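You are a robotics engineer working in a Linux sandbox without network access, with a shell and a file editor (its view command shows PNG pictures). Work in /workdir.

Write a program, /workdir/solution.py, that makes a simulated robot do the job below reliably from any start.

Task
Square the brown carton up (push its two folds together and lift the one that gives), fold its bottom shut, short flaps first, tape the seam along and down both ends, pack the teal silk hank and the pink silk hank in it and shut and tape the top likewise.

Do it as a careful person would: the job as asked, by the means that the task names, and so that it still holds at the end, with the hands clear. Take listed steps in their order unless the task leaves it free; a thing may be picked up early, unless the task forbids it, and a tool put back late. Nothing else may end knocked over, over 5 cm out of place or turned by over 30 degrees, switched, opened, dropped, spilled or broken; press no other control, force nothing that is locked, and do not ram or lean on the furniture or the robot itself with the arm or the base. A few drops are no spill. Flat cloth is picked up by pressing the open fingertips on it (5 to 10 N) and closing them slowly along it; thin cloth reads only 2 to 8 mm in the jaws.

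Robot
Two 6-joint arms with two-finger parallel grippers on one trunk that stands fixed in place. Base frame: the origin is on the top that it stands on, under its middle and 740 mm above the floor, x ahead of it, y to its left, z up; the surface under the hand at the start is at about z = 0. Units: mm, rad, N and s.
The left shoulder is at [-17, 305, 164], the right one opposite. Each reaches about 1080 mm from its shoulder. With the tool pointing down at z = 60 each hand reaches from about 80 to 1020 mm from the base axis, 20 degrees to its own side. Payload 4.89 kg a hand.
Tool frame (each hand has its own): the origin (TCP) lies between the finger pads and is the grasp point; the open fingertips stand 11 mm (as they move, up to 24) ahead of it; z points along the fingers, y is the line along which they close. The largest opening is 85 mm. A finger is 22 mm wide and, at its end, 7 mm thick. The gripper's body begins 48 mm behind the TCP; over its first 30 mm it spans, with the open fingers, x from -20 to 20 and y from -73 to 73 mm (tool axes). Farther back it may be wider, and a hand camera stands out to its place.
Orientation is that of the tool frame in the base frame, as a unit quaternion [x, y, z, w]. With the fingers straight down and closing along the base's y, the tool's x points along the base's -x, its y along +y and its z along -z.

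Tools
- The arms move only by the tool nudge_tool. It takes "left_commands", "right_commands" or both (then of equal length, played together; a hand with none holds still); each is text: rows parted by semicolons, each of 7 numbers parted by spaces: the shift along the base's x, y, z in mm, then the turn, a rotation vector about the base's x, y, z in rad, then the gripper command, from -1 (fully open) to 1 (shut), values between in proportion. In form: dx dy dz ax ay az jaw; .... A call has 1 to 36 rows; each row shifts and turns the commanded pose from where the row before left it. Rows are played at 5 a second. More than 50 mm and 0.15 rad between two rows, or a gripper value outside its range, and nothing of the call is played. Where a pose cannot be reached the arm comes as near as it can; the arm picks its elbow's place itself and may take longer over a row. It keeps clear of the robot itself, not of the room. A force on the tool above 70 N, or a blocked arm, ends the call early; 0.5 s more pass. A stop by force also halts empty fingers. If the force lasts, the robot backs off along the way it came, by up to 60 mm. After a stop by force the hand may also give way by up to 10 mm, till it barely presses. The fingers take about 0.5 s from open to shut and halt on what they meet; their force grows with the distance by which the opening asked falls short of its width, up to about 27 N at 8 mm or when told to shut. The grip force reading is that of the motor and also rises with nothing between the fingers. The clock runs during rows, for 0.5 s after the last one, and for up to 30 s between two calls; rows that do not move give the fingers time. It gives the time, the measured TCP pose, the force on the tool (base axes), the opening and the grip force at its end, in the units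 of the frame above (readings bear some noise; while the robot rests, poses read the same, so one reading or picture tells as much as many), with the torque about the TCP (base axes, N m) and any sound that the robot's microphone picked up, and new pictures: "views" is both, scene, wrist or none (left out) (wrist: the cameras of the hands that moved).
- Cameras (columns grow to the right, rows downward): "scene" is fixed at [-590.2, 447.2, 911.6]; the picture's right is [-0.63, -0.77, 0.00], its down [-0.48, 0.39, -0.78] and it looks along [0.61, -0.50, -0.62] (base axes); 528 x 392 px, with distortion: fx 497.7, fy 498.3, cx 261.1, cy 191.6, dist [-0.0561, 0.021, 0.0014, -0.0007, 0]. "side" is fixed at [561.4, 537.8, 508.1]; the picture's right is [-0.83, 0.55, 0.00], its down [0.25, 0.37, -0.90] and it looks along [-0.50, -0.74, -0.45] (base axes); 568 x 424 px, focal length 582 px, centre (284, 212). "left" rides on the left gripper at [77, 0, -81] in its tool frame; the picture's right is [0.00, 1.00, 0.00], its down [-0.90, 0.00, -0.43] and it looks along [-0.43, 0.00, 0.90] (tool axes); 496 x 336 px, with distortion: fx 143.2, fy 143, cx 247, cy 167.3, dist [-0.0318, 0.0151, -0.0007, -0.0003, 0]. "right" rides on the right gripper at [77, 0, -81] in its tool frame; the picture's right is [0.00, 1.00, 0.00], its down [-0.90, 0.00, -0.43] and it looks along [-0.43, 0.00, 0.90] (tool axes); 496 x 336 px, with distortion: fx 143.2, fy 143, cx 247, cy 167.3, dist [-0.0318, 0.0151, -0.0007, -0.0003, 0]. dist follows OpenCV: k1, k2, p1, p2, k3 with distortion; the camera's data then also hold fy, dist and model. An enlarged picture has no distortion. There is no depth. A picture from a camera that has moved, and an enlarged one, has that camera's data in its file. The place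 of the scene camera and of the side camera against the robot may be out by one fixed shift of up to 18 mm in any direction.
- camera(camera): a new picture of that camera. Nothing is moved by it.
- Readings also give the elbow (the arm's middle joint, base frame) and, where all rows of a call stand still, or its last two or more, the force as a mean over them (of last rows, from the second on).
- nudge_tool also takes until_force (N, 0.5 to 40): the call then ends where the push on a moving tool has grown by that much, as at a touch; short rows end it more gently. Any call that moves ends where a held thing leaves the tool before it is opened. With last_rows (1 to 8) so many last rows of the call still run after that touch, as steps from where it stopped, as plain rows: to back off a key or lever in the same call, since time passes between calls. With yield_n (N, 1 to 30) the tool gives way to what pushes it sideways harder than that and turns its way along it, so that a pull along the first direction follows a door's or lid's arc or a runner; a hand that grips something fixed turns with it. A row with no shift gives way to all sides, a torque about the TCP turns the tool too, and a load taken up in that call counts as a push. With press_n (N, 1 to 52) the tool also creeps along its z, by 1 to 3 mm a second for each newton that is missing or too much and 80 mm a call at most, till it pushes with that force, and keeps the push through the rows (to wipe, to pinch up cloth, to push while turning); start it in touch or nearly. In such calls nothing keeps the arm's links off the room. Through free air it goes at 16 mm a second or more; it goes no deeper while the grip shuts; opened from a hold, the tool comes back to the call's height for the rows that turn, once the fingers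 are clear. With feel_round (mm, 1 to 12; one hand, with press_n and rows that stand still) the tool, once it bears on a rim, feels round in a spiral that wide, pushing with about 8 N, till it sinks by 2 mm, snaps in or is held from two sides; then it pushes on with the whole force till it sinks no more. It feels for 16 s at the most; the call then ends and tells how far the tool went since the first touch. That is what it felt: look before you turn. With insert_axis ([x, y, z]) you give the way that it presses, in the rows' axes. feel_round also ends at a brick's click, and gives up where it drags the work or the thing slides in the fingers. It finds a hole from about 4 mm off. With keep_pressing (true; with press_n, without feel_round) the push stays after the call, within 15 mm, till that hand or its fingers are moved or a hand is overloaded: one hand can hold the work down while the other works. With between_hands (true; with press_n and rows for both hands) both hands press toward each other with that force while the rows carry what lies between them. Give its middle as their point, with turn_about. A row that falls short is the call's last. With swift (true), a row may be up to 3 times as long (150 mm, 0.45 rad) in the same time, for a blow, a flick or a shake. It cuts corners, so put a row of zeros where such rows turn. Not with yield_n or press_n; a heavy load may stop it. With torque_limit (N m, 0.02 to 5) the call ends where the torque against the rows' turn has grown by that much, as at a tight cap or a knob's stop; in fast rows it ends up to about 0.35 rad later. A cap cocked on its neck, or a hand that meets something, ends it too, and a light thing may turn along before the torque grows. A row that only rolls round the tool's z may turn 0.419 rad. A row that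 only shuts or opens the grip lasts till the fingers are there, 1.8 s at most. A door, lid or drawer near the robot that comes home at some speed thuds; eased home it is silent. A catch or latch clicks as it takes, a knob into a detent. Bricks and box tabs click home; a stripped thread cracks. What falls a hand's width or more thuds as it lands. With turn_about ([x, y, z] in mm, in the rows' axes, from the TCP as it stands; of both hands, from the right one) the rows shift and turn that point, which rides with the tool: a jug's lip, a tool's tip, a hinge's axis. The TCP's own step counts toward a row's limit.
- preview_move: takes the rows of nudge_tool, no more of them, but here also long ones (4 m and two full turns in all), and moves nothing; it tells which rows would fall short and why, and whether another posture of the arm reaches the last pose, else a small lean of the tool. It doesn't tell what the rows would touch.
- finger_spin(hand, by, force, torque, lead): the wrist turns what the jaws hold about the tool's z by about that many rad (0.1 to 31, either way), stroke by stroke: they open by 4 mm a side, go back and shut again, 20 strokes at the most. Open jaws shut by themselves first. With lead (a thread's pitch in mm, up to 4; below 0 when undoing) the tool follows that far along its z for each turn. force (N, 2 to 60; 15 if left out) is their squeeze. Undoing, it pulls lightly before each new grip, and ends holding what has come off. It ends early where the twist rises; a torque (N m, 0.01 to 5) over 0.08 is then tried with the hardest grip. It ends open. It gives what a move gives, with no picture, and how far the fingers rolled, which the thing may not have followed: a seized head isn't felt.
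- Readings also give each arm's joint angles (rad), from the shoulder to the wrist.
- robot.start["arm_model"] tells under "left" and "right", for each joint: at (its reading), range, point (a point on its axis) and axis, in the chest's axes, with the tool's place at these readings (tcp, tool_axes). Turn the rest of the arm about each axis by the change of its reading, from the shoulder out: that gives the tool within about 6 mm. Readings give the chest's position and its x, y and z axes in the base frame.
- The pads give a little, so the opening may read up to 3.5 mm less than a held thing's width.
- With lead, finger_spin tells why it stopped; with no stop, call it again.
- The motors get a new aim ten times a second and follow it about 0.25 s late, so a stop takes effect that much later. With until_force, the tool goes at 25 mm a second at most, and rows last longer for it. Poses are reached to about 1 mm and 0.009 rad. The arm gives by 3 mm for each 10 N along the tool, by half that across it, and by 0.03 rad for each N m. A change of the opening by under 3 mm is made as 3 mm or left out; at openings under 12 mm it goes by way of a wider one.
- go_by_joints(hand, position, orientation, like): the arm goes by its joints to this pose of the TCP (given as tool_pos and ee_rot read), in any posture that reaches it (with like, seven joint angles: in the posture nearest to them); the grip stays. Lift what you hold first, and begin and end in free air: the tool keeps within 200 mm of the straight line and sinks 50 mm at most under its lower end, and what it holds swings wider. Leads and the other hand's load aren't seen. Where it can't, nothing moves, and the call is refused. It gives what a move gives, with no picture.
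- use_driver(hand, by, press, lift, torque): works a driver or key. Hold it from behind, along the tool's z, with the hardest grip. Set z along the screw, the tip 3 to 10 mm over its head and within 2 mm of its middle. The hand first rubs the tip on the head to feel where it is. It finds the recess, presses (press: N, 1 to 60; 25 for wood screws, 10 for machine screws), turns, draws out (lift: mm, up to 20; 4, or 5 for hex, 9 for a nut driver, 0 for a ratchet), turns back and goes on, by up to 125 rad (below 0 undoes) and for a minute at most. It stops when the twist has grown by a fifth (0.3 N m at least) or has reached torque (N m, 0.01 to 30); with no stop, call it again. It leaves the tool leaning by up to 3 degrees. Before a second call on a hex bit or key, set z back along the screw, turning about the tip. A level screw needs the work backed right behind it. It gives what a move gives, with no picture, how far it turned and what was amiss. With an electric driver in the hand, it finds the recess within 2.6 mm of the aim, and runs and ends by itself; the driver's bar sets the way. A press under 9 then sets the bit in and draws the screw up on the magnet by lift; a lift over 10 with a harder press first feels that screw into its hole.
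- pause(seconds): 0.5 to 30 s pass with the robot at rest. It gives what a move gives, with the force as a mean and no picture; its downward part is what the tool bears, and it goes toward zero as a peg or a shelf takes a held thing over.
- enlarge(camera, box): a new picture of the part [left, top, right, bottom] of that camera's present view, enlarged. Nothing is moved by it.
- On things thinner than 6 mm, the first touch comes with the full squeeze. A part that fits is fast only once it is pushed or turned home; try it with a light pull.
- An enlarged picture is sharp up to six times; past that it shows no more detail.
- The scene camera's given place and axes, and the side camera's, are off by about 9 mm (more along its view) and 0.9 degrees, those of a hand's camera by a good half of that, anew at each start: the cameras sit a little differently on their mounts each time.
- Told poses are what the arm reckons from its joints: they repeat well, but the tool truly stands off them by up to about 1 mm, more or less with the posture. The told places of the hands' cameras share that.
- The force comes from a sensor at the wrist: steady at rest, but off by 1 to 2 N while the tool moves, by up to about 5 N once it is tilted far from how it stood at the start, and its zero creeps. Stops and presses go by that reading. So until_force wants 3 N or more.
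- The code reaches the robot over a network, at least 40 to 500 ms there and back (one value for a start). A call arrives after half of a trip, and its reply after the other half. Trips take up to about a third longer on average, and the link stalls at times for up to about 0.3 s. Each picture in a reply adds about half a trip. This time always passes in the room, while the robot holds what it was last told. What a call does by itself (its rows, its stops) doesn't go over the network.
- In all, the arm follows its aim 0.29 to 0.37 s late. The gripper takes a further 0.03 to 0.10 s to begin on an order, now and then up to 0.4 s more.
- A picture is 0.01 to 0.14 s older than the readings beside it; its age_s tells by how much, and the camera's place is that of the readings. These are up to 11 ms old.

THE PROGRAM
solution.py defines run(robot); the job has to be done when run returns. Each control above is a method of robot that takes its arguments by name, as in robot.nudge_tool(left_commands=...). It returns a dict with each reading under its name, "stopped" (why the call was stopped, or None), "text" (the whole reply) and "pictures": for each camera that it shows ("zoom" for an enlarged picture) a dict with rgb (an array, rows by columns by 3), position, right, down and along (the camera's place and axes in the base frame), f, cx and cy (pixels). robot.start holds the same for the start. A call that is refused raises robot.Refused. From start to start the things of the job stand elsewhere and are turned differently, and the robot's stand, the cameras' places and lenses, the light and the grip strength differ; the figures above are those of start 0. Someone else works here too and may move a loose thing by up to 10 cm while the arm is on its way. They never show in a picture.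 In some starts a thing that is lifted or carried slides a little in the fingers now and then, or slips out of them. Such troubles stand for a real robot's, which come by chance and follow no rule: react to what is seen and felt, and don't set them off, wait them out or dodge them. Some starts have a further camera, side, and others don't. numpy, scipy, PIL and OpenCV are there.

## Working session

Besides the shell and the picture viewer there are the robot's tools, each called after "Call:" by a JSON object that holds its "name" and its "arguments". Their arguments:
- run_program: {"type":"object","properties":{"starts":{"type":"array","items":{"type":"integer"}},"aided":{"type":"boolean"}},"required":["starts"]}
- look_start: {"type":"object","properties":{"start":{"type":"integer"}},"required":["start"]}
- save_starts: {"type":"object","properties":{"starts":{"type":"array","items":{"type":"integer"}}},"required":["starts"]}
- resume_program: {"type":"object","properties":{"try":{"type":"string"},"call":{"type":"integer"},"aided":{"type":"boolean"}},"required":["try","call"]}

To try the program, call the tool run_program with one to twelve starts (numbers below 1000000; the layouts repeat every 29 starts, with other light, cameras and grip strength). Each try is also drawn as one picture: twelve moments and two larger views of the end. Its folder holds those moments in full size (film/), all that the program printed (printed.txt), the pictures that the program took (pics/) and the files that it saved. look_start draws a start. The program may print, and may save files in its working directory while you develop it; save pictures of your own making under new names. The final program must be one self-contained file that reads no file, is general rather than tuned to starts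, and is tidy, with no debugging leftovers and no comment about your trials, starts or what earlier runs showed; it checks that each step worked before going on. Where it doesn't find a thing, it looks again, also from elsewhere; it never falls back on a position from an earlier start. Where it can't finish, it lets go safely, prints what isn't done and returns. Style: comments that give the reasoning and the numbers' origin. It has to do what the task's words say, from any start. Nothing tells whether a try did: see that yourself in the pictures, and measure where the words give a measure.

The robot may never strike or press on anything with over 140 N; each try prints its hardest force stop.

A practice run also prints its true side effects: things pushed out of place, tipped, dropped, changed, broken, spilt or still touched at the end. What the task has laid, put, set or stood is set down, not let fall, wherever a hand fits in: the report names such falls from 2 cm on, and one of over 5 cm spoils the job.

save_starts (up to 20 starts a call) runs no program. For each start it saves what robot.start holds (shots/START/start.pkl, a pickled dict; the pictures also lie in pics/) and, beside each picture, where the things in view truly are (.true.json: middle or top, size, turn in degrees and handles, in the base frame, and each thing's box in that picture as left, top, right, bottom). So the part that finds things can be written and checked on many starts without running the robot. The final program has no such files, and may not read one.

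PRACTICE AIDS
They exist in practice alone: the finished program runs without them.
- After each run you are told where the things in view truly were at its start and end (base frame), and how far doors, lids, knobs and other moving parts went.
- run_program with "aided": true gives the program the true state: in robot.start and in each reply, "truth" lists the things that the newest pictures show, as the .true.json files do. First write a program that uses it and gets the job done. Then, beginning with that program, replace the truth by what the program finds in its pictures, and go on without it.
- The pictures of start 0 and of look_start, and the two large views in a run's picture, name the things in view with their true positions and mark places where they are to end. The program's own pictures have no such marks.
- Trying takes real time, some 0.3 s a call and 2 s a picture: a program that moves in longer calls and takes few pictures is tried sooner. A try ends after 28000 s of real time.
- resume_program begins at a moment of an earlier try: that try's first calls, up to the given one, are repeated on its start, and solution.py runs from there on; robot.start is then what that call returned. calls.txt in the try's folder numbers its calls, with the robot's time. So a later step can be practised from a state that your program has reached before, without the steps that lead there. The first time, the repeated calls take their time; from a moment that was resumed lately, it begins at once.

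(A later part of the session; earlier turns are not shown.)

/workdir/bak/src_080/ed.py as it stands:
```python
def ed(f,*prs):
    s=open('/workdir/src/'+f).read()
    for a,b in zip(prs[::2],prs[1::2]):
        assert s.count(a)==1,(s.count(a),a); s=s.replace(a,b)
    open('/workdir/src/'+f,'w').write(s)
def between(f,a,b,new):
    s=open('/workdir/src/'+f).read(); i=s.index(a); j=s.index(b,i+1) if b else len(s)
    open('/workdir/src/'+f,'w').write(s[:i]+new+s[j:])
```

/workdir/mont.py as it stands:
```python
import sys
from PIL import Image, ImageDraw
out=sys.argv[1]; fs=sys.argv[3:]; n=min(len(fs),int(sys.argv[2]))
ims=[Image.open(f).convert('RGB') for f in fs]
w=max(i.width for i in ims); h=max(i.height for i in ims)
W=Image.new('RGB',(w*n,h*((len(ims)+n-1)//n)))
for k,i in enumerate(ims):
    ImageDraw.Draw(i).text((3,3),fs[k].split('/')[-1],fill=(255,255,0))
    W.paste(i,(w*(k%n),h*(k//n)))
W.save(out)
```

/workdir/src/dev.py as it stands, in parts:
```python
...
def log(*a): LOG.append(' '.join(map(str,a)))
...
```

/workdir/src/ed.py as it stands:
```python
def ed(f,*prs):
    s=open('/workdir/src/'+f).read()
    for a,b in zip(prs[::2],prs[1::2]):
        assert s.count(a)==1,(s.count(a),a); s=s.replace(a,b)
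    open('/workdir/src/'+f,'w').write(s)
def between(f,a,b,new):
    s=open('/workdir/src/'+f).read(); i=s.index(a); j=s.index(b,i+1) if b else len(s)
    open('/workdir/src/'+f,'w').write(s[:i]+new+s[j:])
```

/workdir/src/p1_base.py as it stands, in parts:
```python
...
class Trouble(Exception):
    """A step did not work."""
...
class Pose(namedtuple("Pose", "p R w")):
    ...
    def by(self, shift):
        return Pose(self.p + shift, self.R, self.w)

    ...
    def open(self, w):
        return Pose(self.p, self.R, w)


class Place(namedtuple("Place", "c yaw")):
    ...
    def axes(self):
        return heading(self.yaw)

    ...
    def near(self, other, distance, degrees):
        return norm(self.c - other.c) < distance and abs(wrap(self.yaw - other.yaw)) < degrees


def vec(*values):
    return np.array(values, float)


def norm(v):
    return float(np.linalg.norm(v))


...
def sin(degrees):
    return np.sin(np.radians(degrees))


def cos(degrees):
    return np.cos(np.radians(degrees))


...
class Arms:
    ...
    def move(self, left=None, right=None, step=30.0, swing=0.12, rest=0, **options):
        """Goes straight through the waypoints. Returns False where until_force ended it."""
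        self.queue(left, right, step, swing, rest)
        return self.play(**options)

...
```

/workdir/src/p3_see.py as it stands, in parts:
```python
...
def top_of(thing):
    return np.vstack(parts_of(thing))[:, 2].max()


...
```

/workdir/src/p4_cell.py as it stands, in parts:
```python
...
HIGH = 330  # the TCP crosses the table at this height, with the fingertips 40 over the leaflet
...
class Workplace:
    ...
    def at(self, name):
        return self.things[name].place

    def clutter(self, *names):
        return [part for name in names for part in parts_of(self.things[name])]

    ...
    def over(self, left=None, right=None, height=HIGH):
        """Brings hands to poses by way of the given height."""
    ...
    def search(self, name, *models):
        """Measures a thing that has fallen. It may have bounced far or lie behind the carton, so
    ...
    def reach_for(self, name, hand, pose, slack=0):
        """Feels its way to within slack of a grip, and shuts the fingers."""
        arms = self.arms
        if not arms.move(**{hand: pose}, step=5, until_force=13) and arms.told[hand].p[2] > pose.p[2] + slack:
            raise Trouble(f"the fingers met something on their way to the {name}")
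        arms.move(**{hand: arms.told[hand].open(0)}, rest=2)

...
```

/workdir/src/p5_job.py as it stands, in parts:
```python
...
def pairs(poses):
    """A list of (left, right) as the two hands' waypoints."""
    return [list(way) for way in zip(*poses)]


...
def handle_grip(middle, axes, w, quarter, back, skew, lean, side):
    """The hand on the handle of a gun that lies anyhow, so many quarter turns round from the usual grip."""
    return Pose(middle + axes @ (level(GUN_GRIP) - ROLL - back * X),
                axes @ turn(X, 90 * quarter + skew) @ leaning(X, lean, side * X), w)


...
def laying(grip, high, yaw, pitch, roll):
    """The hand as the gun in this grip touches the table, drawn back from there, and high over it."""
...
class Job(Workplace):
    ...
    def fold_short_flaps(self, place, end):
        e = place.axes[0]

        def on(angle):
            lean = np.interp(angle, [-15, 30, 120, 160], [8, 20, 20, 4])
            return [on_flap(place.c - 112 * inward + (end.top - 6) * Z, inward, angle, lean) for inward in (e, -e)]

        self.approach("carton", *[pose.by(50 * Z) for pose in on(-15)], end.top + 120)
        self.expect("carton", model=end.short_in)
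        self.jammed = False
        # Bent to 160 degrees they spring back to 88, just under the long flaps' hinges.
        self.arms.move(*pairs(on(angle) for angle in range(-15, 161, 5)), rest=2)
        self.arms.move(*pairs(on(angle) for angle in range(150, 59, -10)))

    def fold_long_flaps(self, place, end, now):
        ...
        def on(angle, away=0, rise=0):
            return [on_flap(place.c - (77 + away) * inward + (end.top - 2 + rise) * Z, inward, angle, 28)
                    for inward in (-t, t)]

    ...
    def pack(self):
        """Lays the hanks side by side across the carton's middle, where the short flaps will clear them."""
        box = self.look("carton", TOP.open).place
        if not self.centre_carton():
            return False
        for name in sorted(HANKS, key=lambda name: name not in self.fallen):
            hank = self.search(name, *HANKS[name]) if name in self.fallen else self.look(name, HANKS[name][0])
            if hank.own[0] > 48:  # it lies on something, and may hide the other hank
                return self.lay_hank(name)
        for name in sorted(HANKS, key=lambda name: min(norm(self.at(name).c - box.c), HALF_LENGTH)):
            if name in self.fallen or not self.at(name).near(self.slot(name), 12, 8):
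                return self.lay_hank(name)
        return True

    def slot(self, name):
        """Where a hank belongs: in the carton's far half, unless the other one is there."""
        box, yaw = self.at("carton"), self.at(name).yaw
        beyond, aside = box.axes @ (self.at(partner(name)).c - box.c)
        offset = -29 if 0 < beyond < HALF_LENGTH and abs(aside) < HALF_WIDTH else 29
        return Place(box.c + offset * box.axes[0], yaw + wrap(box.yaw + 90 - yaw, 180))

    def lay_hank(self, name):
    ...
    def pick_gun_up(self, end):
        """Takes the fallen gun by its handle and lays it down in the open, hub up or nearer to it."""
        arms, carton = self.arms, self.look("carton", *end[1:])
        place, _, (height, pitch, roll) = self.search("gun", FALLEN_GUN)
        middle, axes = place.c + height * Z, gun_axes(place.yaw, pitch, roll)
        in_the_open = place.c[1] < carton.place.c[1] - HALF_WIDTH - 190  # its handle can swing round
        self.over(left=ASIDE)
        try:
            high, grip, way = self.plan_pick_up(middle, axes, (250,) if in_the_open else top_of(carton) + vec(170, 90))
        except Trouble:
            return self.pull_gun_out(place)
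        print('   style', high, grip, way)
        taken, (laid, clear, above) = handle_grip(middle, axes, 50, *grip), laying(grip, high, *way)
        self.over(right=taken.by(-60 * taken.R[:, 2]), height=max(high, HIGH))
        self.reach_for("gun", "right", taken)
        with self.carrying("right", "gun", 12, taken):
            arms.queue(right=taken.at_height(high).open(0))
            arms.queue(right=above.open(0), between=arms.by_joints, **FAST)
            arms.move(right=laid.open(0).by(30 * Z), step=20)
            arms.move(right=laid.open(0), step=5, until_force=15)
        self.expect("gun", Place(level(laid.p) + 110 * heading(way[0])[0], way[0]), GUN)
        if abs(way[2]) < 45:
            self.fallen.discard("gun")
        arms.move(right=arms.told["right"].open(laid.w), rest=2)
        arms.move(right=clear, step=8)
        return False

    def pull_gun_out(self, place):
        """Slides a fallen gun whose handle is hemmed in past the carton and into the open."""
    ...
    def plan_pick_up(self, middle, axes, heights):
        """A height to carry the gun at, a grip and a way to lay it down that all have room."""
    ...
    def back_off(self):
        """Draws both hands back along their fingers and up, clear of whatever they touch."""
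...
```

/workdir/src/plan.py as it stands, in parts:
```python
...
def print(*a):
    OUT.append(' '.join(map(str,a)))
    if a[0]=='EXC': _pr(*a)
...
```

```bash
cd /workdir/runs/084_start1031; python3 /workdir/mont.py /tmp/m.png 3 v234_l_teal.png v253_l_teal.png v254_r_teal.png v270_l_carton.png v271_r_carton.png v283_r_carton.png; for r in /workdir/runs/08[24]_start*; do echo -n "$(basename $r) "; sed -n '/6:pack/,/7:fold/p' $r/log.txt | grep look | tail -3 | sed 's/err.*//; s/ *look#[0-9]* *//' | tr '\n' ' '; sed -n '/7:fold/,$p' $r/log.txt | grep -m2 'fold_short_flaps:15[0-9][0-9] l\[ *[0-9]*[1-9]\.' | tail -1 | cut -d' ' -f4- ; done
```

```text
082_start1004 TOP.open [462, 11, -2, 91, -31, -38, 0, 1]  teal hank [491, 9, -92, 35, 0, 3]  pink hank [432, 11, -92, 35, -1, 2]  l[ 2.4 -0.3  2.7] w30 r[-2.2 -0.2  2.3] w30 
082_start1008 TOP.open [464, 6, 0, 91, -26, -31, 0, 0]  teal hank [495, 8, -89, 35, 1, 3]  pink hank [433, 8, -90, 35, 0, 2]  l[ 1.7 -0.4  2.7] w30 r[-1.9 -0.1  3.6] w30 
082_start1011 TOP.open [464, 8, -1, 91, -33, -36, 0, 1]  teal hank [495, 8, -92, 34, 0, 3]  pink hank [432, 10, -91, 34, -3, 2]  l[2.3 0.1 3.2] w30 r[-2.8  0.8  2.5] w30 
082_start1012 TOP.open [466, -1, -1, 91, -33, -35, 0, 0]  teal hank [494, -4, -92, 34, -1, 3]  pink hank [434, 2, -91, 35, 0, 2]  l[2.4 1.3 1.6] w30 r[-2.   1.   2.5] w30 
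082_start1013 TOP.open [464, 5, 0, 92, -26, -29, 0, 2]  teal hank [489, 5, -270, 31, 2, 3]  pink hank [431, 4, -271, 32, 4, 2]  l[ 2.5 -0.7  2.2] w30 r[-2.9  0.2  2.4] w30 
082_start1014 TOP.open [463, 6, 0, 91, -27, -29, 0, 0]  teal hank [495, 8, -90, 32, -3, 3]  pink hank [434, 7, -90, 33, -2, 2]  l[ 2.2 -0.3  2.7] w30 r[-1.6 -0.9  2.2] w30 
082_start1015 TOP.open [464, 9, -1, 91, -32, -34, 0, 1]  teal hank [495, 9, -90, 33, -1, 3]  pink hank [433, 12, -91, 31, -3, 2]  l[ 1.4 -0.3  2.4] w30 r[-2.4  1.2  1.7] w30 
082_start1016 TOP.open [462, 5, 0, 91, -28, -28, 0, 1]  teal hank [492, 7, -92, 32, -3, 3]  pink hank [431, 7, -89, 31, -4, 2]  l[ 1.2 -0.6  3. ] w30 r[-2.  -0.1  2.7] w30 
082_start1017 TOP.open [463, 5, -2, 91, -32, -37, -1, 0]  teal hank [495, 5, -92, 35, 0, 3]  pink hank [433, 7, -91, 33, -3, 2]  l[ 2.3 -0.8  2.7] w30 r[-2.5  0.9  2.6] w30 
082_start1018 TOP.open [465, -3, 0, 90, -32, -35, 0, 1]  teal hank [496, -2, -90, 34, 0, 3]  pink hank [435, -2, -90, 35, 1, 2]  l[ 2.5 -0.5  1.8] w30 r[-2.2 -1.7  3.3] w30 
082_start1019 TOP.open [466, 9, 0, 91, -35, -36, 0, 0]  teal hank [495, 10, -92, 33, -3, 3]  pink hank [436, 11, -91, 33, -3, 3]  l[2.9 0.7 2.9] w30 r[-2.5 -0.8  2.2] w30 
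082_start1020 TOP.open [464, 11, -1, 91, -32, -37, 0, 0]  teal hank [496, 8, -93, 35, 0, 2]  pink hank [433, 14, -91, 32, -3, 2]  l[ 1.8 -0.6  2.7] w30 r[-2.4 -0.3  1.4] w30 
084_start1021 TOP.open [463, -6, -1, 91, -32, -35, 0, 0]  teal hank [495, -8, -90, 34, -1, 3]  pink hank [433, -5, -91, 32, -3, 2]  l[2.  1.  1.7] w30 r[-2.8  1.2  2.1] w30 
084_start1022 TOP.open [465, 7, 0, 91, -26, -31, 0, 0]  teal hank [496, 9, -90, 35, 0, 2]  pink hank [434, 7, -90, 33, -3, 2]  l[1.7 0.4 1.6] w30 r[-1.9 -0.5  2.5] w30 
084_start1023 TOP.open [465, 6, 0, 91, -28, -28, 0, 0]  teal hank [496, 7, -91, 33, -2, 3]  pink hank [434, 9, -90, 33, -2, 2]  l[ 2.  -0.7  2.4] w30 r[-1.9  0.6  1.5] w30 
084_start1024 084_start1025 TOP.open [463, 7, 0, 91, -27, -28, 0, 1]  teal hank [494, 12, -89, 33, -2, 2]  pink hank [433, 11, -91, 32, -1, 3]  l[2.8 0.2 3. ] w30 r[-1.9  1.   2.3] w30 
084_start1026 TOP.open [459, 6, 0, 90, -27, -28, 0, 0]  teal hank [489, 8, -90, 34, -1, 3]  pink hank [430, 8, -90, 32, -5, 3]  l[ 1.5 -0.9  3.1] w30 r[-2.2  1.6  2.6] w30 
084_start1027 TOP.open [462, 8, -1, 91, -32, -34, 0, 2]  teal hank [493, 9, -91, 33, -2, 3]  pink hank [432, 10, -92, 34, -1, 3]  l[ 1.7 -0.4  2.3] w30 r[-2.  -0.2  2.1] w30 
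084_start1028 TOP.open [463, 7, 0, 91, -26, -30, 0, 1]  teal hank [495, 8, -90, 34, -2, 3]  pink hank [434, 6, -90, 32, -3, 3]  l[ 2.1 -0.5  2.6] w30 r[-1.7  0.9  3.8] w30 
084_start1029 TOP.open [464, 9, 0, 91, -25, -34, 0, 1]  teal hank [495, 9, -88, 36, 0, 2]  pink hank [433, 10, -90, 36, 0, 2]  l[ 2.  -0.5  2.6] w30 r[-2.   0.6  1.9] w30 
084_start1030 TOP.open [466, 4, 0, 91, -28, -28, 0, 0]  teal hank [495, 4, -91, 33, -1, 3]  pink hank [434, 6, -90, 34, -2, 2]  084_start1031 TOP.open [463, 15, 0, 91, -33, -36, 0, 0]  teal hank [502, 15, -89, 33, -3, 3]  pink hank [433, 17, -90, 32, -4, 2]  l[12.8 -0.9  8.1] w30 r[-35.2  -4.6  52.8] w33 
084_start1032 TOP.open [466, 5, 0, 91, -27, -28, 0, 0]  teal hank [495, 7, -90, 33, -3, 3]  pink hank [435, 7, -90, 34, -2, 2]  l[3.1 1.1 3.1] w30 r[-1.7  0.7  4. ] w30 
```

View /tmp/m.png

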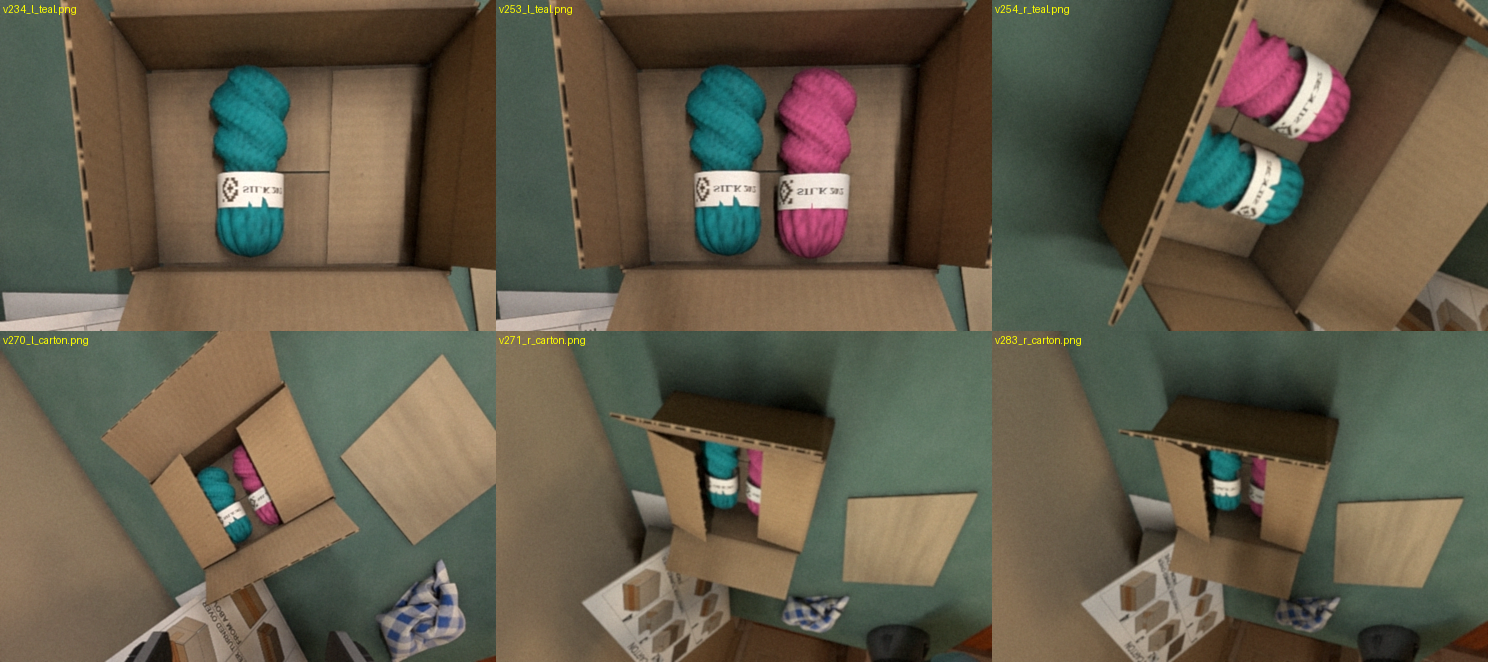

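```bash
cd /workdir/runs; cat > /tmp/hk.py <<'E'
import glob,re,numpy as np
out=[]
for r in sorted(glob.glob('/workdir/runs/0[5-8]*_start*')):
    try: L=open(r+'/log.txt').read()
    except: continue
    m=re.search(r'6:pack(.*?)7:fold(.*)',L,re.S)
    if not m: continue
    def last(n):
        a=re.findall(r'look#\d+ +'+n+r' \[([^\]]*)\]',m.group(1)); return np.array(eval(a[-1]),float) if a else None
    b,t,p=last('TOP.open'),last('teal hank'),last('pink hank')
    if b is None or t is None or p is None: continue
    e=np.array([np.cos(np.radians(b[2])),np.sin(np.radians(b[2]))])
    f=[max(np.linalg.norm(np.array(x.split(),float)) for x in re.findall(r'\[([^\]]*)\] w',l)) for l in m.group(2).split('\n') if 'fold_short_flaps' in l and '] w' in l][:5]
    o=[(abs((h[:2]-b[:2])@e)+42*abs(np.sin(np.radians((h[2]-b[2])%180-90)))) for h in (t,p)]
    out.append((round(max(o),1),round(max(f+[0]),1),r[-14:]))
for o in sorted(out)[-25:]: print(o)
print(len(out),np.percentile([o[0] for o in out],[10,50,90]))
print(sorted(out,key=lambda o:o[1])[-8:])
E
python3 /tmp/hk.py; cat 084_start1024/printed.txt | cut -c1-200 | grep -v '^ *$'; sed -n '/^#158/,/^#20[0-9]/p' 084_start1024/log.txt | cut -c1-200
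```

```text
(np.float64(31.7), np.float64(4.3), '/082_start1016')
(np.float64(31.7), np.float64(4.6), 's/074_start113')
(np.float64(32.0), np.float64(3.5), '/082_start1012')
(np.float64(32.0), np.float64(3.7), '/082_start1017')
(np.float64(32.0), np.float64(3.8), '/084_start1030')
(np.float64(32.0), np.float64(4.0), 's/074_start109')
(np.float64(32.0), np.float64(4.0), 's/074_start111')
(np.float64(32.0), np.float64(4.0), 's/079_start236')
(np.float64(32.0), np.float64(4.2), '/082_start1014')
(np.float64(32.0), np.float64(4.3), '/084_start1028')
(np.float64(32.0), np.float64(4.3), 's/074_start112')
(np.float64(32.0), np.float64(4.3), 's/079_start232')
(np.float64(32.0), np.float64(4.5), 's/079_start209')
(np.float64(32.0), np.float64(4.6), '/082_start1011')
(np.float64(32.4), np.float64(3.8), '/081_start1003')
(np.float64(32.5), np.float64(3.7), '/084_start1029')
(np.float64(32.5), np.float64(4.7), 's/079_start206')
(np.float64(32.7), np.float64(4.0), 's/074_start107')
(np.float64(32.7), np.float64(4.2), '/081_start1001')
(np.float64(32.7), np.float64(4.7), 's/079_start215')
(np.float64(32.8), np.float64(4.0), '/084_start1021')
(np.float64(33.5), np.float64(3.3), '/082_start1020')
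(np.float64(33.7), np.float64(3.9), '/082_start1013')
(np.float64(33.7), np.float64(4.1), 's/079_start233')
(np.float64(39.7), np.float64(63.6), '/084_start1031')
45 [30.82 32.   32.76]
[(np.float64(32.0), np.float64(4.5), 's/079_start209'), (np.float64(31.0), np.float64(4.5), '/084_start1032'), (np.float64(31.7), np.float64(4.6), 's/074_start113'), (np.float64(32.0), np.float64(4.6), '/082_start1011'), (np.float64(32.5), np.float64(4.7), 's/079_start206'), (np.float64(32.7), np.float64(4.7), 's/079_start215'), (np.float64(30.7), np.float64(4.7), '/082_start1019'), (np.float64(39.7), np.float64(63.6), '/084_start1031')]
0:survey#1
1:slide_leaflet#19
2:open_carton#37
3:fold_flaps#112
4:seal#133
  TROUBLE#161 Dropped('the right hand lost what it held') [('seal', 1633), ('tape', 1679)]
  look#174  FALLEN_GUN [639, -39, -91, 51, -20, -91] err[-1.2, -5.5, -0.1, -2.9, 0.2, -1.4] s0.84/0.74 d1.3 
   style 386.31404654874734 (1, 0, 0, -20, 1) (-250, 0, -30)
  TROUBLE#186 Trouble('the fingers met something on their way to the gun') [('seal', 1626), ('pick_gun_up', 1806)]
  look#199  FALLEN_GUN [638, -35, -95, 50, -20, -97] err[-2.9, -1.0, 0.3, -3.7, -0.5, -6.9] s0.70/0.62 d1.2 
   style 385.7687305208889 (1, 0, 0, -20, 1) (-250, 0, -30)
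  TROUBLE#211 Trouble('the fingers met something on their way to the gun') [('seal', 1626), ('pick_gun_up', 1806)]
  look#224  FALLEN_GUN [642, -34, -95, 55, -21, -85] err[0.8, -0.6, -0.6, 1.2, -1.5, 4.6] s0.76/0.65 d1.2 
   style 385.65655699570596 (1, 0, 0, -20, 1) (-250, 0, -30)
  TROUBLE#236 Trouble('the fingers met something on their way to the gun') [('seal', 1626), ('pick_gun_up', 1806)]
   style 386.03727375312945 (1, 0, 0, -20, 1) (-250, 0, -30)
  TROUBLE#261 Trouble('the fingers met something on their way to the gun') [('seal', 1626), ('pick_gun_up', 1806)]
  look#274  FALLEN_GUN [643, -34, -95, 49, -20, -86] err[2.0, -0.6, -0.3, -4.9, -0.4, 4.3] s0.75/0.66 d1.2 
   style 385.8642731579861 (1, 0, 0, -20, 1) (-250, 0, -30)
  TROUBLE#286 Trouble('the fingers met something on their way to the gun') [('seal', 1626), ('pick_gun_up', 1806)]
Could not tape the bottom: the fingers met something on their way to the gun. Not done: tape the bottom, turn the carton over, pack the hanks, fold the top shut, tape the top
Not done: put the gun back.
Not done: put the leaflet back, as the unfinished carton is in its way.
END 289 643s bbf=53 Fbf=53 lbf=88
#158 350.8 attempt:1887/seal:1633/tape:1675 l[ 3.4  0.  14.9] w68 
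#159 354.4 attempt:1887/seal:1633/tape:1676 r[1.8 0.5 2.7] w50 
#160 356.3 attempt:1887/seal:1633/tape:1676 r[0.7 1.1 3.8] w22 
#161 360.3 attempt:1887/seal:1633/tape:1679 r[-1.3 -1.1 -3.6] w0 row 13 (right hand): LEFTed
  TROUBLE#161 Dropped('the right hand lost what it held') [('seal', 1633), ('tape', 1679)]
#162 361.8 attempt:1887/back_off:1867 l[2.2 0.5 1. ] w64 
#163 363.3 attempt:1887/back_off:1867 r[-1.3  0.1 -4.2] w0 
#164 367.0 attempt:1887/seal:1626/pick_gun_up:1794 l[ 0.8 -0.4 -0.2] w84 r[-0.7 -0.1 -3.3] w85 
  look#166  BOTTOM.long_in [455, 13, 2, 89, 52, 51, 80, 88] err[1.2, -1.4, 0.3] s0.91/0.82 d0.3 bbf=53 Fbf=53 lbf=88
#167 374.6 attempt:1887/seal:1626/pick_gun_up:1795 l[ 1.   0.1 -0.2] w84 r[-0.3  0.4  0. ] w85 
#169 377.4 attempt:1887/seal:1626/pick_gun_up:1795 l[0.8 0.1 0.6] w84 r[-0.5  0.3  0.3] w85 
#171 380.2 attempt:1887/seal:1626/pick_gun_up:1795 l[ 1.6  0.6 -0.3] w84 r[-0.5 -0.2 -0.1] w85 
#173 383.1 attempt:1887/seal:1626/pick_gun_up:1795 l[ 1.5 -0.4 -0.2] w84 r[-0.4 -0.1 -0.3] w85 
  look#174  FALLEN_GUN [639, -39, -91, 51, -20, -91] err[-1.2, -5.5, -0.1, -2.9, 0.2, -1.4] s0.84/0.74 d1.3 
#175 388.6 attempt:1887/seal:1626/pick_gun_up:1795 l[ 0.4 -0.1 -0.1] w84 r[0.  0.3 0. ] w85 
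#177 391.5 attempt:1887/seal:1626/pick_gun_up:1795 l[ 1.2 -0.4  0.6] w84 r[-0.3  0.   0. ] w85 
#179 394.2 attempt:1887/seal:1626/pick_gun_up:1795 l[ 1.5  0.1 -0.2] w84 r[-0.5  0.3  0.2] w85 
#181 397.1 attempt:1887/seal:1626/pick_gun_up:1795 l[ 1.1 -0.5 -0.1] w84 r[-0.4  0.   0.1] w85 
  look#182  FALLEN_GUN [640, -34, -91, 54, -21, -88] err[-0.9, -0.3, -0.5, 0.2, -1.4, 1.5] s0.79/0.68 d0.4 
#183 405.6 attempt:1887/seal:1626/pick_gun_up:1798 l[ 1.5 -0.3  0.4] w84 
#184 410.2 attempt:1887/seal:1626/pick_gun_up:1805 r[-0.5 -0.2  0.3] w50 
#185 413.3 attempt:1887/seal:1626/pick_gun_up:1805 r[-2.8  0.2  3.8] w50 
#186 415.3 attempt:1887/seal:1626/pick_gun_up:1806 r[-2.6  0.   0.5] w50 row 7 (right hand): the force on the tool changed by as much as 
  TROUBLE#186 Trouble('the fingers met something on their way to the gun') [('seal', 1626), ('pick_gun_up', 1806)]
#187 416.8 attempt:1887/back_off:1867 l[ 1.  -0.6 -0.2] w84 
#188 418.2 attempt:1887/back_off:1867 r[ 0.   0.  -0.3] w50 
#189 423.8 attempt:1887/seal:1626/pick_gun_up:1794 l[1.1 0.5 0.5] w84 r[-0.6  0.1 -4. ] w85 
  look#191  BOTTOM.long_in [455, 13, 2, 88, 52, 52, 88, 88] err[1.2, -1.5, 0.3] s0.97/0.92 d0.3 bbf=53 Fbf=53 lbf=88
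#192 431.8 attempt:1887/seal:1626/pick_gun_up:1795 l[ 0.  -0.2  0.3] w84 r[-0.6  0.4 -0.1] w85 
#194 434.8 attempt:1887/seal:1626/pick_gun_up:1795 l[ 0.7 -0.6  0.8] w84 r[-0.3 -0.1  0.5] w85 
#196 437.6 attempt:1887/seal:1626/pick_gun_up:1795 l[1.4 0.7 0.4] w84 r[-0.3 -0.1  0.1] w85 
#198 440.4 attempt:1887/seal:1626/pick_gun_up:1795 l[ 0.7 -0.4  0.1] w84 r[0.1 0.2 0.1] w85 
  look#199  FALLEN_GUN [638, -35, -95, 50, -20, -97] err[-2.9, -1.0, 0.3, -3.7, -0.5, -6.9] s0.70/0.62 d1.2 
#200 445.4 attempt:1887/seal:1626/pick_gun_up:1795 l[0.5 0.2 0.4] w84 r[-0.5 -0.3  0.1] w85 
```

View /workdir/runs/084_start1024/film.png

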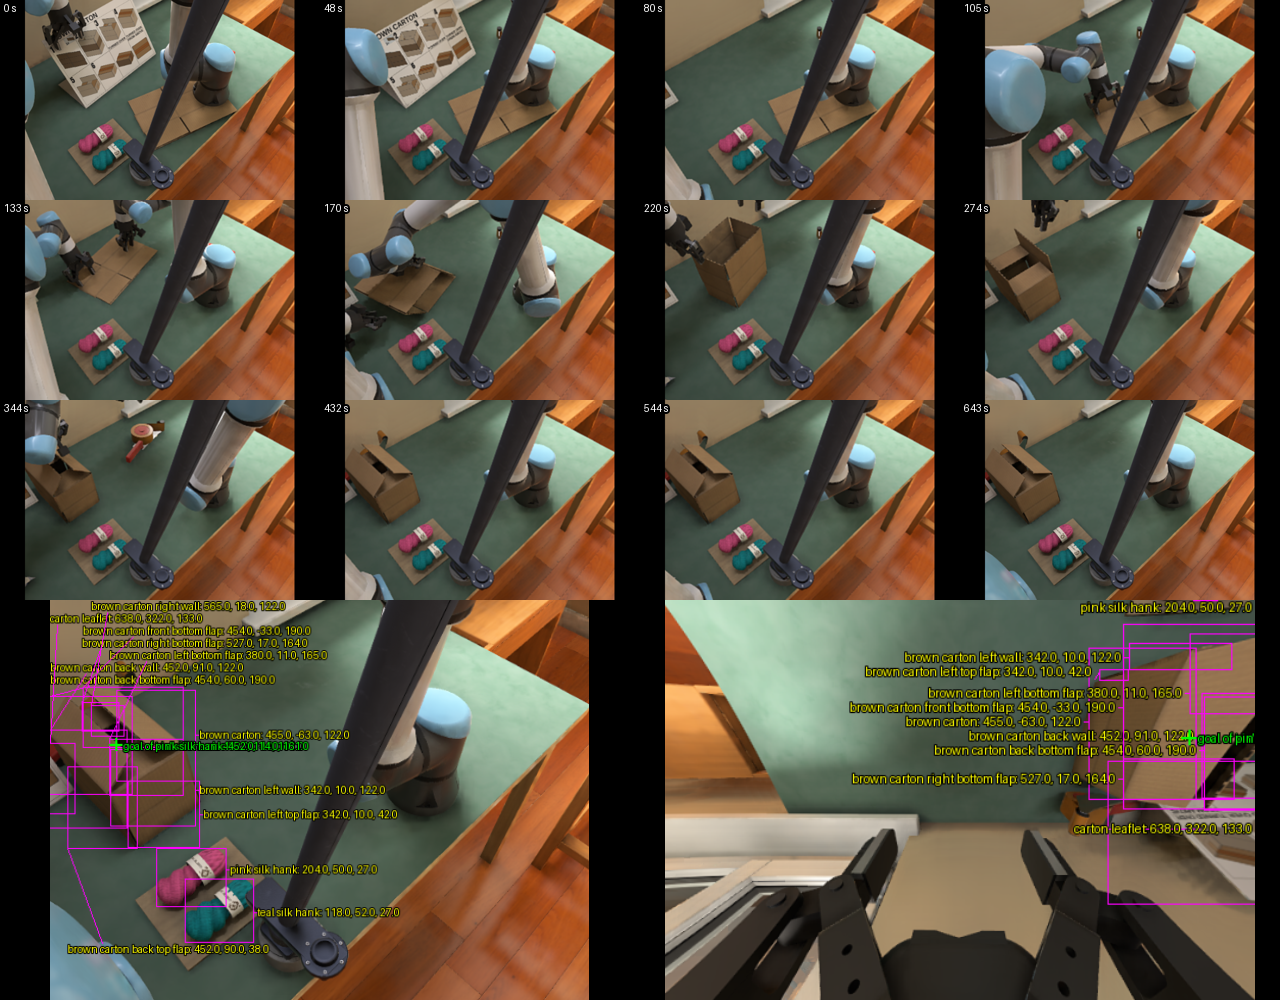

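```bash
cd /workdir/src; cp -r /workdir/src /workdir/bak/src_084; cat > /tmp/e1.py <<'E'
exec(open('ed.py').read())
ed('p5_job.py','''            high, grip, way = self.plan_pick_up(middle, axes, (250,) if in_the_open else top_of(carton) + vec(170, 90))
        except Trouble:
            return self.pull_gun_out(place)
        print('   style', high, grip, way)
        taken, (laid, clear, above) = handle_grip(middle, axes, 50, *grip), laying(grip, high, *way)
        self.over(right=taken.by(-60 * taken.R[:, 2]), height=max(high, HIGH))
        self.reach_for("gun", "right", taken)
''','''            high, grip, way = self.plan_pick_up(middle, axes, (250,) if in_the_open else top_of(carton) + vec(170, 90))
            print('   style', high, grip, way)
            taken, (laid, clear, above) = handle_grip(middle, axes, 50, *grip), laying(grip, high, *way)
            self.over(right=taken.by(-60 * taken.R[:, 2]), height=max(high, HIGH))
            self.reach_for("gun", "right", taken)
        except Trouble:
            self.back_off()
            return self.pull_gun_out(place)
''')
ed('p5_job.py','''            if name in self.fallen or not self.at(name).near(self.slot(name), 12, 8):
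                return self.lay_hank(name)
        return True
''','''            # The short flaps' edges swing down past the hanks, 62 mm from the carton's middle.
            sticks_out = abs((self.clutter(name)[0] - box.c) @ box.axes[0]).max() > 62
            if name in self.fallen or sticks_out or not self.at(name).near(self.slot(name), 12, 8):
                return self.lay_hank(name)
        return True
''')
ed('p5_job.py','''        self.arms.move(*pairs(on(angle) for angle in range(-15, 161, 5)), rest=2)
        self.arms.move(*pairs(on(angle) for angle in range(150, 59, -10)))
''','''        self.arms.move(*pairs(on(angle) for angle in range(-15, 101, 5)))
        if not self.arms.move(*pairs(on(angle) for angle in range(105, 161, 5)), rest=2, until_force=25):
            raise Trouble("something is in the way of a short flap")
        self.arms.move(*pairs(on(angle) for angle in range(150, 59, -10)))
''')
E
python3 /tmp/e1.py; sed -n '/^class Arms/,$p' p1_base.py; ./mk 084_start1024 163
```

```text
class Arms:
    """Turns waypoints into rows for nudge_tool and keeps track of what the hands were told."""

    def __init__(self, robot):
        self.robot = robot
        self.reading = robot.pause(seconds=0.5)
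        self.told = {hand: self.pose(hand) for hand in HANDS}
        self.rows = []
        self.least_opening = {}  # for a hand that carries something: below this, it is gone

    def pose(self, hand):
        return Pose(np.array(self.reading[hand + "_tool_pos"], float),
                    Rotation.from_quat(self.reading[hand + "_ee_rot"]).as_matrix(),
                    min(85.0, self.reading[hand + "_gripper_width"]))

    def force(self, hand):
        return np.array(self.reading[hand + "_wrist_force"], float)

    def rods(self, hand):
        q = np.delete(self.reading[hand + "_joint angles"], 2)  # the third reading is a dummy
        return arm_rods(hand, q, self.pose(hand).w)

    def queue(self, left=None, right=None, step=30.0, swing=0.12, rest=0, between=None):
        """Plans a way through the waypoints, both hands in step, by at most step (mm) and swing (rad)
        a row, and a rest of so many rows. It is played with the next move, since every call costs time."""
        between = between or self.straight
        ways = {hand: [way] if isinstance(way, Pose) else list(way)
                for hand, way in zip(HANDS, (left, right)) if way is not None}
        last = dict(self.told)
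        for row in self.rows:
            last.update(row)
        for k in range(max(map(len, ways.values()))):
            goal = {hand: way[min(k, len(way) - 1)] for hand, way in ways.items()}
            count = 1
            while True:
                part = [{hand: between(hand, last[hand], goal[hand], i / count) for hand in ways}
                        for i in range(count + 1)]
                excess = max(max(norm(b[hand].p - a[hand].p) / step, norm(turn_between(a[hand].R, b[hand].R)) / swing)
                             for a, b in zip(part, part[1:]) for hand in ways)
                if excess < 1.001:
                    break
                count = max(count + 1, int(count * excess))
            self.rows, last = self.rows + part[1:], goal
        self.rows += [last] * rest

    def move(self, left=None, right=None, step=30.0, swing=0.12, rest=0, **options):
        """Goes straight through the waypoints. Returns False where until_force ended it."""
        self.queue(left, right, step, swing, rest)
        return self.play(**options)

    def travel(self, left=None, right=None):
        """Goes through free air by the joints, which never winds the wrist up to its stop."""
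        self.queue(left, right, rest=2, between=self.by_joints, **FAST)
        moved = list(self.rows[-1])
        self.play()
        # A stop leaves the robot's aim about 1.5 mm off what it reads; at rest in the air they agree.
        self.adopt(moved)

    @staticmethod
    def straight(hand, a, b, k):
        R = Rotation.from_rotvec(k * turn_between(a.R, b.R)).as_matrix() @ a.R
        return Pose(a.p + k * (b.p - a.p), R, a.w + k * (b.w - a.w))

    @staticmethod
    def by_joints(hand, a, b, k):
        qa, qb = inverse(hand, a), inverse(hand, b)
        if qa is None or qb is None:
            raise Trouble(f"the {hand} hand cannot reach {np.round(b.p)}")
        points, R = forward(hand, qa + k * (qb - qa))
        return Pose(points[-1], R, a.w + k * (b.w - a.w))

    def adopt(self, hands):
        """Takes the measured pose as the one from which the next rows count."""
        for hand in hands:
            self.told[hand] = self.pose(hand).open(self.told[hand].w)

    def play(self, **options):
        rows, self.rows = self.rows, []
        self.check_way(rows)
        while rows:
            part, rows, wanted = rows[:36], rows[36:], dict(self.told)
            commands = {hand + "_commands": "; ".join(self.row_text(hand, row) for row in part)
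                        for hand in HANDS if any(hand in row for row in part)}
            try:
                self.reading = self.robot.nudge_tool(**commands, **options)
            except self.robot.Refused as refusal:
                raise Trouble(refusal) from None
            stop = self.reading["stopped"]
            short = {hand: norm(self.pose(hand).p - self.told[hand].p)
                     for hand in HANDS if f"{hand} hand out of reach" in self.reading["text"]}
            self.adopt(short)
            touched = bool(stop) and "as was asked" in stop
            if stop:
                self.adopt(part[0] if touched else HANDS)
            self.check_loads()
            if touched:
                return False
            if not stop and max(short.values(), default=0) > 15:
                raise Trouble("an arm fell short of its aim")
            if stop and "held thing left" not in stop:
                raise Trouble(f"the robot stopped: {stop}")
            if stop:
                # Fingers that only pressed on something give this stop as they lift off. It
                # slackens both hands, so both are sent on to where they were meant to be.
                number = re.search(r"row (\d+)", stop)
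                played = min(max(int(number.group(1)) - 1, 1), len(part)) if number else len(part)
                for row in part[:played]:
                    wanted.update(row)
                self.queue(**wanted)
                rows, self.rows = self.rows + part[played:] + rows, []
        return True

    def check_way(self, rows):
        """Refuses rows that are out of reach or lead into the wall; the robot only keeps clear of itself."""
        for hand in HANDS:
            limit = min(0, wall_gap(self.rods(hand)) - 3)
            for pose in (row[hand] for row in rows if hand in row):
                q = inverse(hand, pose)
                if q is None or wall_gap(arm_rods(hand, q, pose.w)) < limit:
                    raise Trouble(f"the {hand} hand cannot reach {np.round(pose.p)}")

    def row_text(self, hand, row):
        last = self.told[hand]
        pose = self.told[hand] = row.get(hand, last)
        numbers = (*(pose.p - last.p), *turn_between(last.R, pose.R), np.clip(1 - pose.w / 42.5, -1, 1))
        return "%.3f %.3f %.3f %.5f %.5f %.5f %.4f" % numbers

    def check_loads(self):
        for hand, least in list(self.least_opening.items()):
            if self.pose(hand).w < least:
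                del self.least_opening[hand]
                raise Dropped(f"the {hand} hand lost what it held")
```

Call:
{"name": "resume_program", "arguments": {"try": "084_start1024", "call": 163, "aided": true}}

```text
start 1024: the program ran to its end; ended at 2274 s after 834 calls; force stops 0; side effects: none; picture: runs/085_start1024/film.png
truly, at the start (base frame, mm): brown carton middle [120.0, -212.0, 2.0], turned -107.0 degrees; teal silk hank middle [118.0, 52.0, 27.0], turned 88.0 degrees; brown carton inside top [82.0, -200.0, 79.0], turned -107.0 degrees; pink silk hank middle [204.0, 50.0, 27.0], turned 88.0 degrees; carton leaflet middle [468.0, -205.0, 133.0], turned -85.0 degrees; red tape gun middle [254.0, -590.0, 29.0], turned 18.0 degrees; brown carton left top flap middle [206.0, -202.0, 8.0], turned to 0.0 degrees (shut 90.0, open 0.0); brown carton front top flap middle [200.0, -237.0, 2.0], turned to 0.0 degrees (shut 90.0, open 0.0); order board middle [161.0, 51.0, 3.0], turned -2.0 degrees; brown carton left wall middle [130.0, -178.0, 8.0], turned to 2.0 degrees (shut 90.0, open 0.0)
truly, at the end (base frame, mm): brown carton middle [454.0, -63.0, 122.0], turned 2.0 degrees; teal silk hank middle [118.0, 52.0, 27.0], turned 88.0 degrees; brown carton inside top [451.0, 13.0, 161.0], turned 2.0 degrees; pink silk hank middle [204.0, 50.0, 27.0], turned 88.0 degrees; brown carton back bottom flap middle [452.0, 60.0, 190.0], turned to 53.0 degrees (shut 90.0, open 0.0); brown carton back wall middle [451.0, 90.0, 122.0], turned to 91.2 degrees (shut 90.0, open 0.0); brown carton left bottom flap middle [379.0, 10.0, 165.0], turned to 88.0 degrees (shut 90.0, open 0.0); blue towel middle [290.0, 366.0, 26.0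], its own corners [[234.0, 280.0, 9.0], [267.0, 335.0, 1.0], [325.0, 450.0, 1.0], [230.0, 330.0, 14.0]], 16% lying open; brown carton right bottom flap middle [526.0, 17.0, 164.0], turned to 88.7 degrees (shut 90.0, open 0.0); brown carton left wall middle [341.0, 10.0, 122.0], turned to 88.8 degrees (shut 90.0, open 0.0); brown carton front bottom flap middle [453.0, -33.0, 190.0], turned to 53.0 degrees (shut 90.0, open 0.0); carton leaflet middle [639.0, 350.0, 133.0], turned -86.0 degrees; brown carton back top flap middle [451.0, 90.0, 38.0], turned to 0.4 degrees (shut 90.0, open 0.0); brown carton right wall middle [564.0, 18.0, 122.0], turned to 88.8 degrees (shut 90.0, open 0.0); brown carton left top flap middle [341.0, 10.0, 42.0], turned to 0.3 degrees (shut 90.0, open 0.0)
truly, parts that move: brown carton left top flap turns from 90 (shut) to 0 (open) degrees: 0 at the start, 0 to 0.3 on the way, 0.3 at the end; brown carton front top flap turns from 90 (shut) to 0 (open) degrees: 0 at the start, -0.1 to 0.6 on the way, 0.6 at the end; brown carton left wall turns from 90 (shut) to 0 (open) degrees: 2 at the start, 2 to 134.9 on the way, 88.8 at the end; brown carton back top flap turns from 90 (shut) to 0 (open) degrees: 0 at the start, -0.2 to 0.6 on the way, 0.4 at the end; brown carton back wall turns from 90 (shut) to 0 (open) degrees: 178 at the start, 45.1 to 178 on the way, 91.2 at the end; brown carton left bottom flap turns from 90 (shut) to 0 (open) degrees: 0 at the start, 0 to 156.7 on the way, 88 at the end; brown carton front bottom flap turns from 90 (shut) to 0 (open) degrees: 0 at the start, 0 to 90.3 on the way, 53 at the end; brown carton back bottom flap turns from 90 (shut) to 0 (open) degrees: 0 at the start, 0 to 90.3 on the way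, 53 at the end
```

```bash
cd /workdir/runs; grep -v '^ *$' 085_start1024/printed.txt | cut -c1-200 | head -30; grep -v 'pick_gun_up:179[0-9]' 085_start1024/log.txt | cut -c1-170 | head -40; python3 /workdir/mont.py /tmp/m.png 4 085_start1024/v17[68]*.png 085_start1024/v18[02]*.png $(ls 085_start1024/v*gun.png | sed -n 13,16p)
```

```text
4:seal#163
  look#174  FALLEN_GUN [641, -37, -91, 48, -20, -88] err[0.6, -3.3, -0.1, -6.1, 0.1, 2.1] s0.85/0.75 d1.4 
   style 385.92357089138744 (1, 0, 0, -20, 1) (-250, 0, -30)
  look#206  FALLEN_GUN [640, -32, -95, 68, -24, -86] err[-0.7, -6.2, -0.4, 14.0, -4.2, 3.6] s0.83/0.71 d1.9 
   style 386.19277467539683 (1, 0, 0, -20, 1) (-230, 0, -30)
  look#238  FALLEN_GUN [646, -12, -95, 50, -21, -88] err[4.1, 5.5, -0.5, -3.7, -1.1, 2.4] s0.80/0.75 d2.8 
   style 386.1773244919193 (1, 0, 0, -20, 1) (-250, 0, -30)
  look#270 NONE FALLEN_GUN [654, 43, -115, 119, -17, 127] err[10.4, 52.8, -20.4, 65.2, 2.9, -143.3] s0.27/0.21 d13.6 
  look#288  FALLEN_GUN [644, -10, -95, 57, -24, -88] err[0.5, -0.6, -0.6, 2.8, -4.1, 2.0] s0.64/0.53 d1.6 
  look#296  FALLEN_GUN [641, -11, -95, 52, -19, -90] err[-2.2, -1.1, -0.2, -1.9, 0.5, -0.5] s0.67/0.58 d0.4 
  look#317  FALLEN_GUN [645, -4, -98, 64, -26, -85] err[2.2, -2.7, -3.0, 10.2, -5.6, 4.7] s0.78/0.69 d3.7 
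  look#325  FALLEN_GUN [641, -3, -95, 53, -20, -90] err[-1.0, -1.0, 0.1, -1.3, -0.3, 0.3] s0.66/0.54 d0.4 
  look#346 NONE FALLEN_GUN [656, 45, -128, 132, -5, 122] err? s0.15/0.14 d18.5 
  look#364  FALLEN_GUN [643, 3, -95, 54, -22, -89] err? s0.61/0.54 d1.6 
  look#372  FALLEN_GUN [642, 2, -95, 51, -20, -91] err[-1.8, -0.3, 0.1, -2.6, 0.3, -1.0] s0.62/0.51 d0.5 
  look#401  FALLEN_GUN [642, 4, -95, 52, -20, -91] err[-1.4, -1.5, 0.5, -2.0, 0.2, -1.2] s0.64/0.54 d0.4 
  look#430  FALLEN_GUN [642, 6, -96, 53, -21, -89] err[-1.5, -0.4, -0.7, -0.8, -0.9, 1.3] s0.65/0.54 d0.4 
  look#459  FALLEN_GUN [643, 7, -96, 52, -21, -87] err[-0.1, -1.5, -0.1, -1.5, -0.5, 2.7] s0.66/0.50 d0.5 
  look#488  FALLEN_GUN [644, 10, -97, 52, -21, -87] err[-0.3, -0.9, -0.5, -1.7, -0.6, 3.3] s0.66/0.52 d0.5 
  look#517  FALLEN_GUN [642, 12, -98, 52, -19, -91] err[-1.9, -0.9, 0.4, -2.2, 1.5, -0.8] s0.68/0.57 d0.4 
  look#538 NONE FALLEN_GUN [607, 149, -131, 212, -28, 121] err? s0.00/0.00 d774.6 
  look#556  FALLEN_GUN [644, 13, -99, 54, -21, -86] err[-0.5, -0.2, -1.3, 0.2, -0.8, 4.4] s0.61/0.53 d1.8 
  look#564  FALLEN_GUN [644, 13, -99, 53, -21, -87] err[-0.6, -0.6, -0.8, -1.0, -1.3, 2.7] s0.68/0.51 d0.5 
  look#593  FALLEN_GUN [644, 15, -100, 54, -22, -87] err[-0.8, -0.8, -0.9, -0.3, -1.8, 3.0] s0.66/0.50 d0.5 
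  look#614 NONE FALLEN_GUN [598, 130, -133, 215, -31, 98] err? s0.00/0.00 d774.6 
  look#632  FALLEN_GUN [646, 17, -102, 53, -21, -85] err[0.3, -1.2, -2.3, -1.3, -1.3, 4.9] s0.62/0.51 d1.8 
  look#640  FALLEN_GUN [641, 18, -99, 53, -20, -97] err[-4.2, -0.2, 0.5, -1.0, 0.4, -7.0] s0.66/0.54 d0.5 
  look#669  FALLEN_GUN [645, 19, -99, 51, -20, -90] err[-1.1, -1.0, 0.2, -2.9, 0.5, -0.4] s0.66/0.54 d0.4 
  look#690 NONE FALLEN_GUN [650, 66, -107, 128, 12, 103] err? s0.33/0.33 d10.3 
  look#708  FALLEN_GUN [646, 20, -103, 52, -22, -86] err[1.0, -0.8, -2.8, -2.4, -1.9, 4.1] s0.60/0.51 d2.0 
4:seal#163
  look#166  BOTTOM.long_in [455, 13, 2, 88, 51, 52, 80, 88] err[1.1, -1.2, 0.3] s0.91/0.83 d0.3 bbf=53 Fbf=53 lbf=88
  look#174  FALLEN_GUN [641, -37, -91, 48, -20, -88] err[0.6, -3.3, -0.1, -6.1, 0.1, 2.1] s0.85/0.75 d1.4 
  look#182  FALLEN_GUN [639, -34, -92, 56, -22, -87] err[-1.4, -0.2, -0.9, 2.3, -1.9, 2.6] s0.78/0.70 d0.4 
#183 403.8 attempt:1892/seal:1628/pick_gun_up:1802 l[ 1.4 -0.7 -0.2] w83 
#184 408.2 attempt:1892/seal:1628/pick_gun_up:1807 r[ 0.  -0.4  0.2] w50 
#185 411.2 attempt:1892/seal:1628/pick_gun_up:1807 r[-2.2 -0.9  4.1] w50 
#186 413.5 attempt:1892/seal:1628/pick_gun_up:1808 r[-3.1 -1.2  1.3] w50 row 8 (right hand): the force on the tool changed by as much as 
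#187 415.0 seal:1628/pick_gun_up:1810/back_off:1872 l[ 0.8  0.2 -0.7] w83 
#188 416.5 seal:1628/pick_gun_up:1810/back_off:1872 r[-0.4 -0.1 -0.2] w50 
#189 419.6 :1628/pick_gun_up:1811/pull_gun_out:1829 r[-0.4  0.2  0.3] w30 
#190 421.6 :1628/pick_gun_up:1811/pull_gun_out:1829 r[ 0.1 -0.3  0.7] w30 
#191 423.1 :1628/pick_gun_up:1811/pull_gun_out:1830 r[-0.4  0.1  0.2] w30 
#192 425.4 :1628/pick_gun_up:1811/pull_gun_out:1830 r[-0.8  0.2  0.5] w30 row 8 (right hand): the force on the tool changed by as much as 
#193 426.6 :1628/pick_gun_up:1811/pull_gun_out:1830 r[ 0.  -0.4 10.3] w30 
#194 433.1 :1628/pick_gun_up:1811/pull_gun_out:1830 r[-0.4  0.3  0.6] w30 
#195 435.0 :1628/pick_gun_up:1811/pull_gun_out:1830 r[-0.1 -0.3 -0.6] w30 
  look#198  BOTTOM.long_in [454, 12, 3, 88, 51, 52, 78, 88] err[1.2, -0.7, 0.7] s0.89/0.80 d0.3 bbf=53 Fbf=53 lbf=88
  look#206  FALLEN_GUN [640, -32, -95, 68, -24, -86] err[-0.7, -6.2, -0.4, 14.0, -4.2, 3.6] s0.83/0.71 d1.9 
  look#214  FALLEN_GUN [640, -26, -95, 55, -21, -88] err[-1.0, -0.4, -0.5, 0.9, -1.2, 2.2] s0.77/0.63 d0.4 
#215 480.0 attempt:1892/seal:1628/pick_gun_up:1802 l[ 0.9 -0.8  0.1] w83 
#216 484.5 attempt:1892/seal:1628/pick_gun_up:1807 r[ 0.3 -0.3 -0.2] w50 
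#217 487.6 attempt:1892/seal:1628/pick_gun_up:1807 r[-0.6 -0.2  0.6] w50 
#218 489.3 attempt:1892/seal:1628/pick_gun_up:1808 r[-2.  -0.1 -0.5] w50 row 5 (right hand): the force on the tool changed by as much as 
#219 490.8 seal:1628/pick_gun_up:1810/back_off:1872 l[ 0.7  0.5 -0.2] w83 
#220 492.2 seal:1628/pick_gun_up:1810/back_off:1872 r[-0.5 -0.1 -0.4] w50 
#221 495.3 :1628/pick_gun_up:1811/pull_gun_out:1829 r[-0.3  0.5  0.2] w30 
#222 497.6 :1628/pick_gun_up:1811/pull_gun_out:1829 r[-0.3  0.1  0.3] w30 
#223 499.0 :1628/pick_gun_up:1811/pull_gun_out:1830 r[-0.3 -0.1  0.6] w30 
#224 501.2 :1628/pick_gun_up:1811/pull_gun_out:1830 r[-0.1  0.5  0.8] w30 row 8 (right hand): the force on the tool changed by as much as 
#225 502.5 :1628/pick_gun_up:1811/pull_gun_out:1830 r[0.4 0.8 9.8] w30 
#226 509.0 :1628/pick_gun_up:1811/pull_gun_out:1830 r[ 0.   0.2 -0.4] w30 
#227 510.8 :1628/pick_gun_up:1811/pull_gun_out:1830 r[-0.3  0.1 -0.1] w30 
  look#230  BOTTOM.long_in [454, 12, 3, 88, 51, 52, 78, 87] err[1.0, -0.7, 0.7] s0.90/0.79 d0.3 bbf=53 Fbf=53 lbf=88
  look#238  FALLEN_GUN [646, -12, -95, 50, -21, -88] err[4.1, 5.5, -0.5, -3.7, -1.1, 2.4] s0.80/0.75 d2.8 
  look#246  FALLEN_GUN [640, -19, -95, 52, -20, -90] err[-1.3, -1.2, 0.2, -1.6, -0.2, -0.4] s0.71/0.60 d0.4 
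#247 558.5 attempt:1892/seal:1628/pick_gun_up:1802 l[ 0.7 -0.5 -0.4] w83 
#248 562.9 attempt:1892/seal:1628/pick_gun_up:1807 r[-0.4 -0.6 -0.2] w50 
#249 566.0 attempt:1892/seal:1628/pick_gun_up:1807 r[-4.5 -1.3  6.6] w50 
#250 568.0 attempt:1892/seal:1628/pick_gun_up:1808 r[-2.8 -1.1 -0.3] w50 row 7 (right hand): the force on the tool changed by as much as 
```

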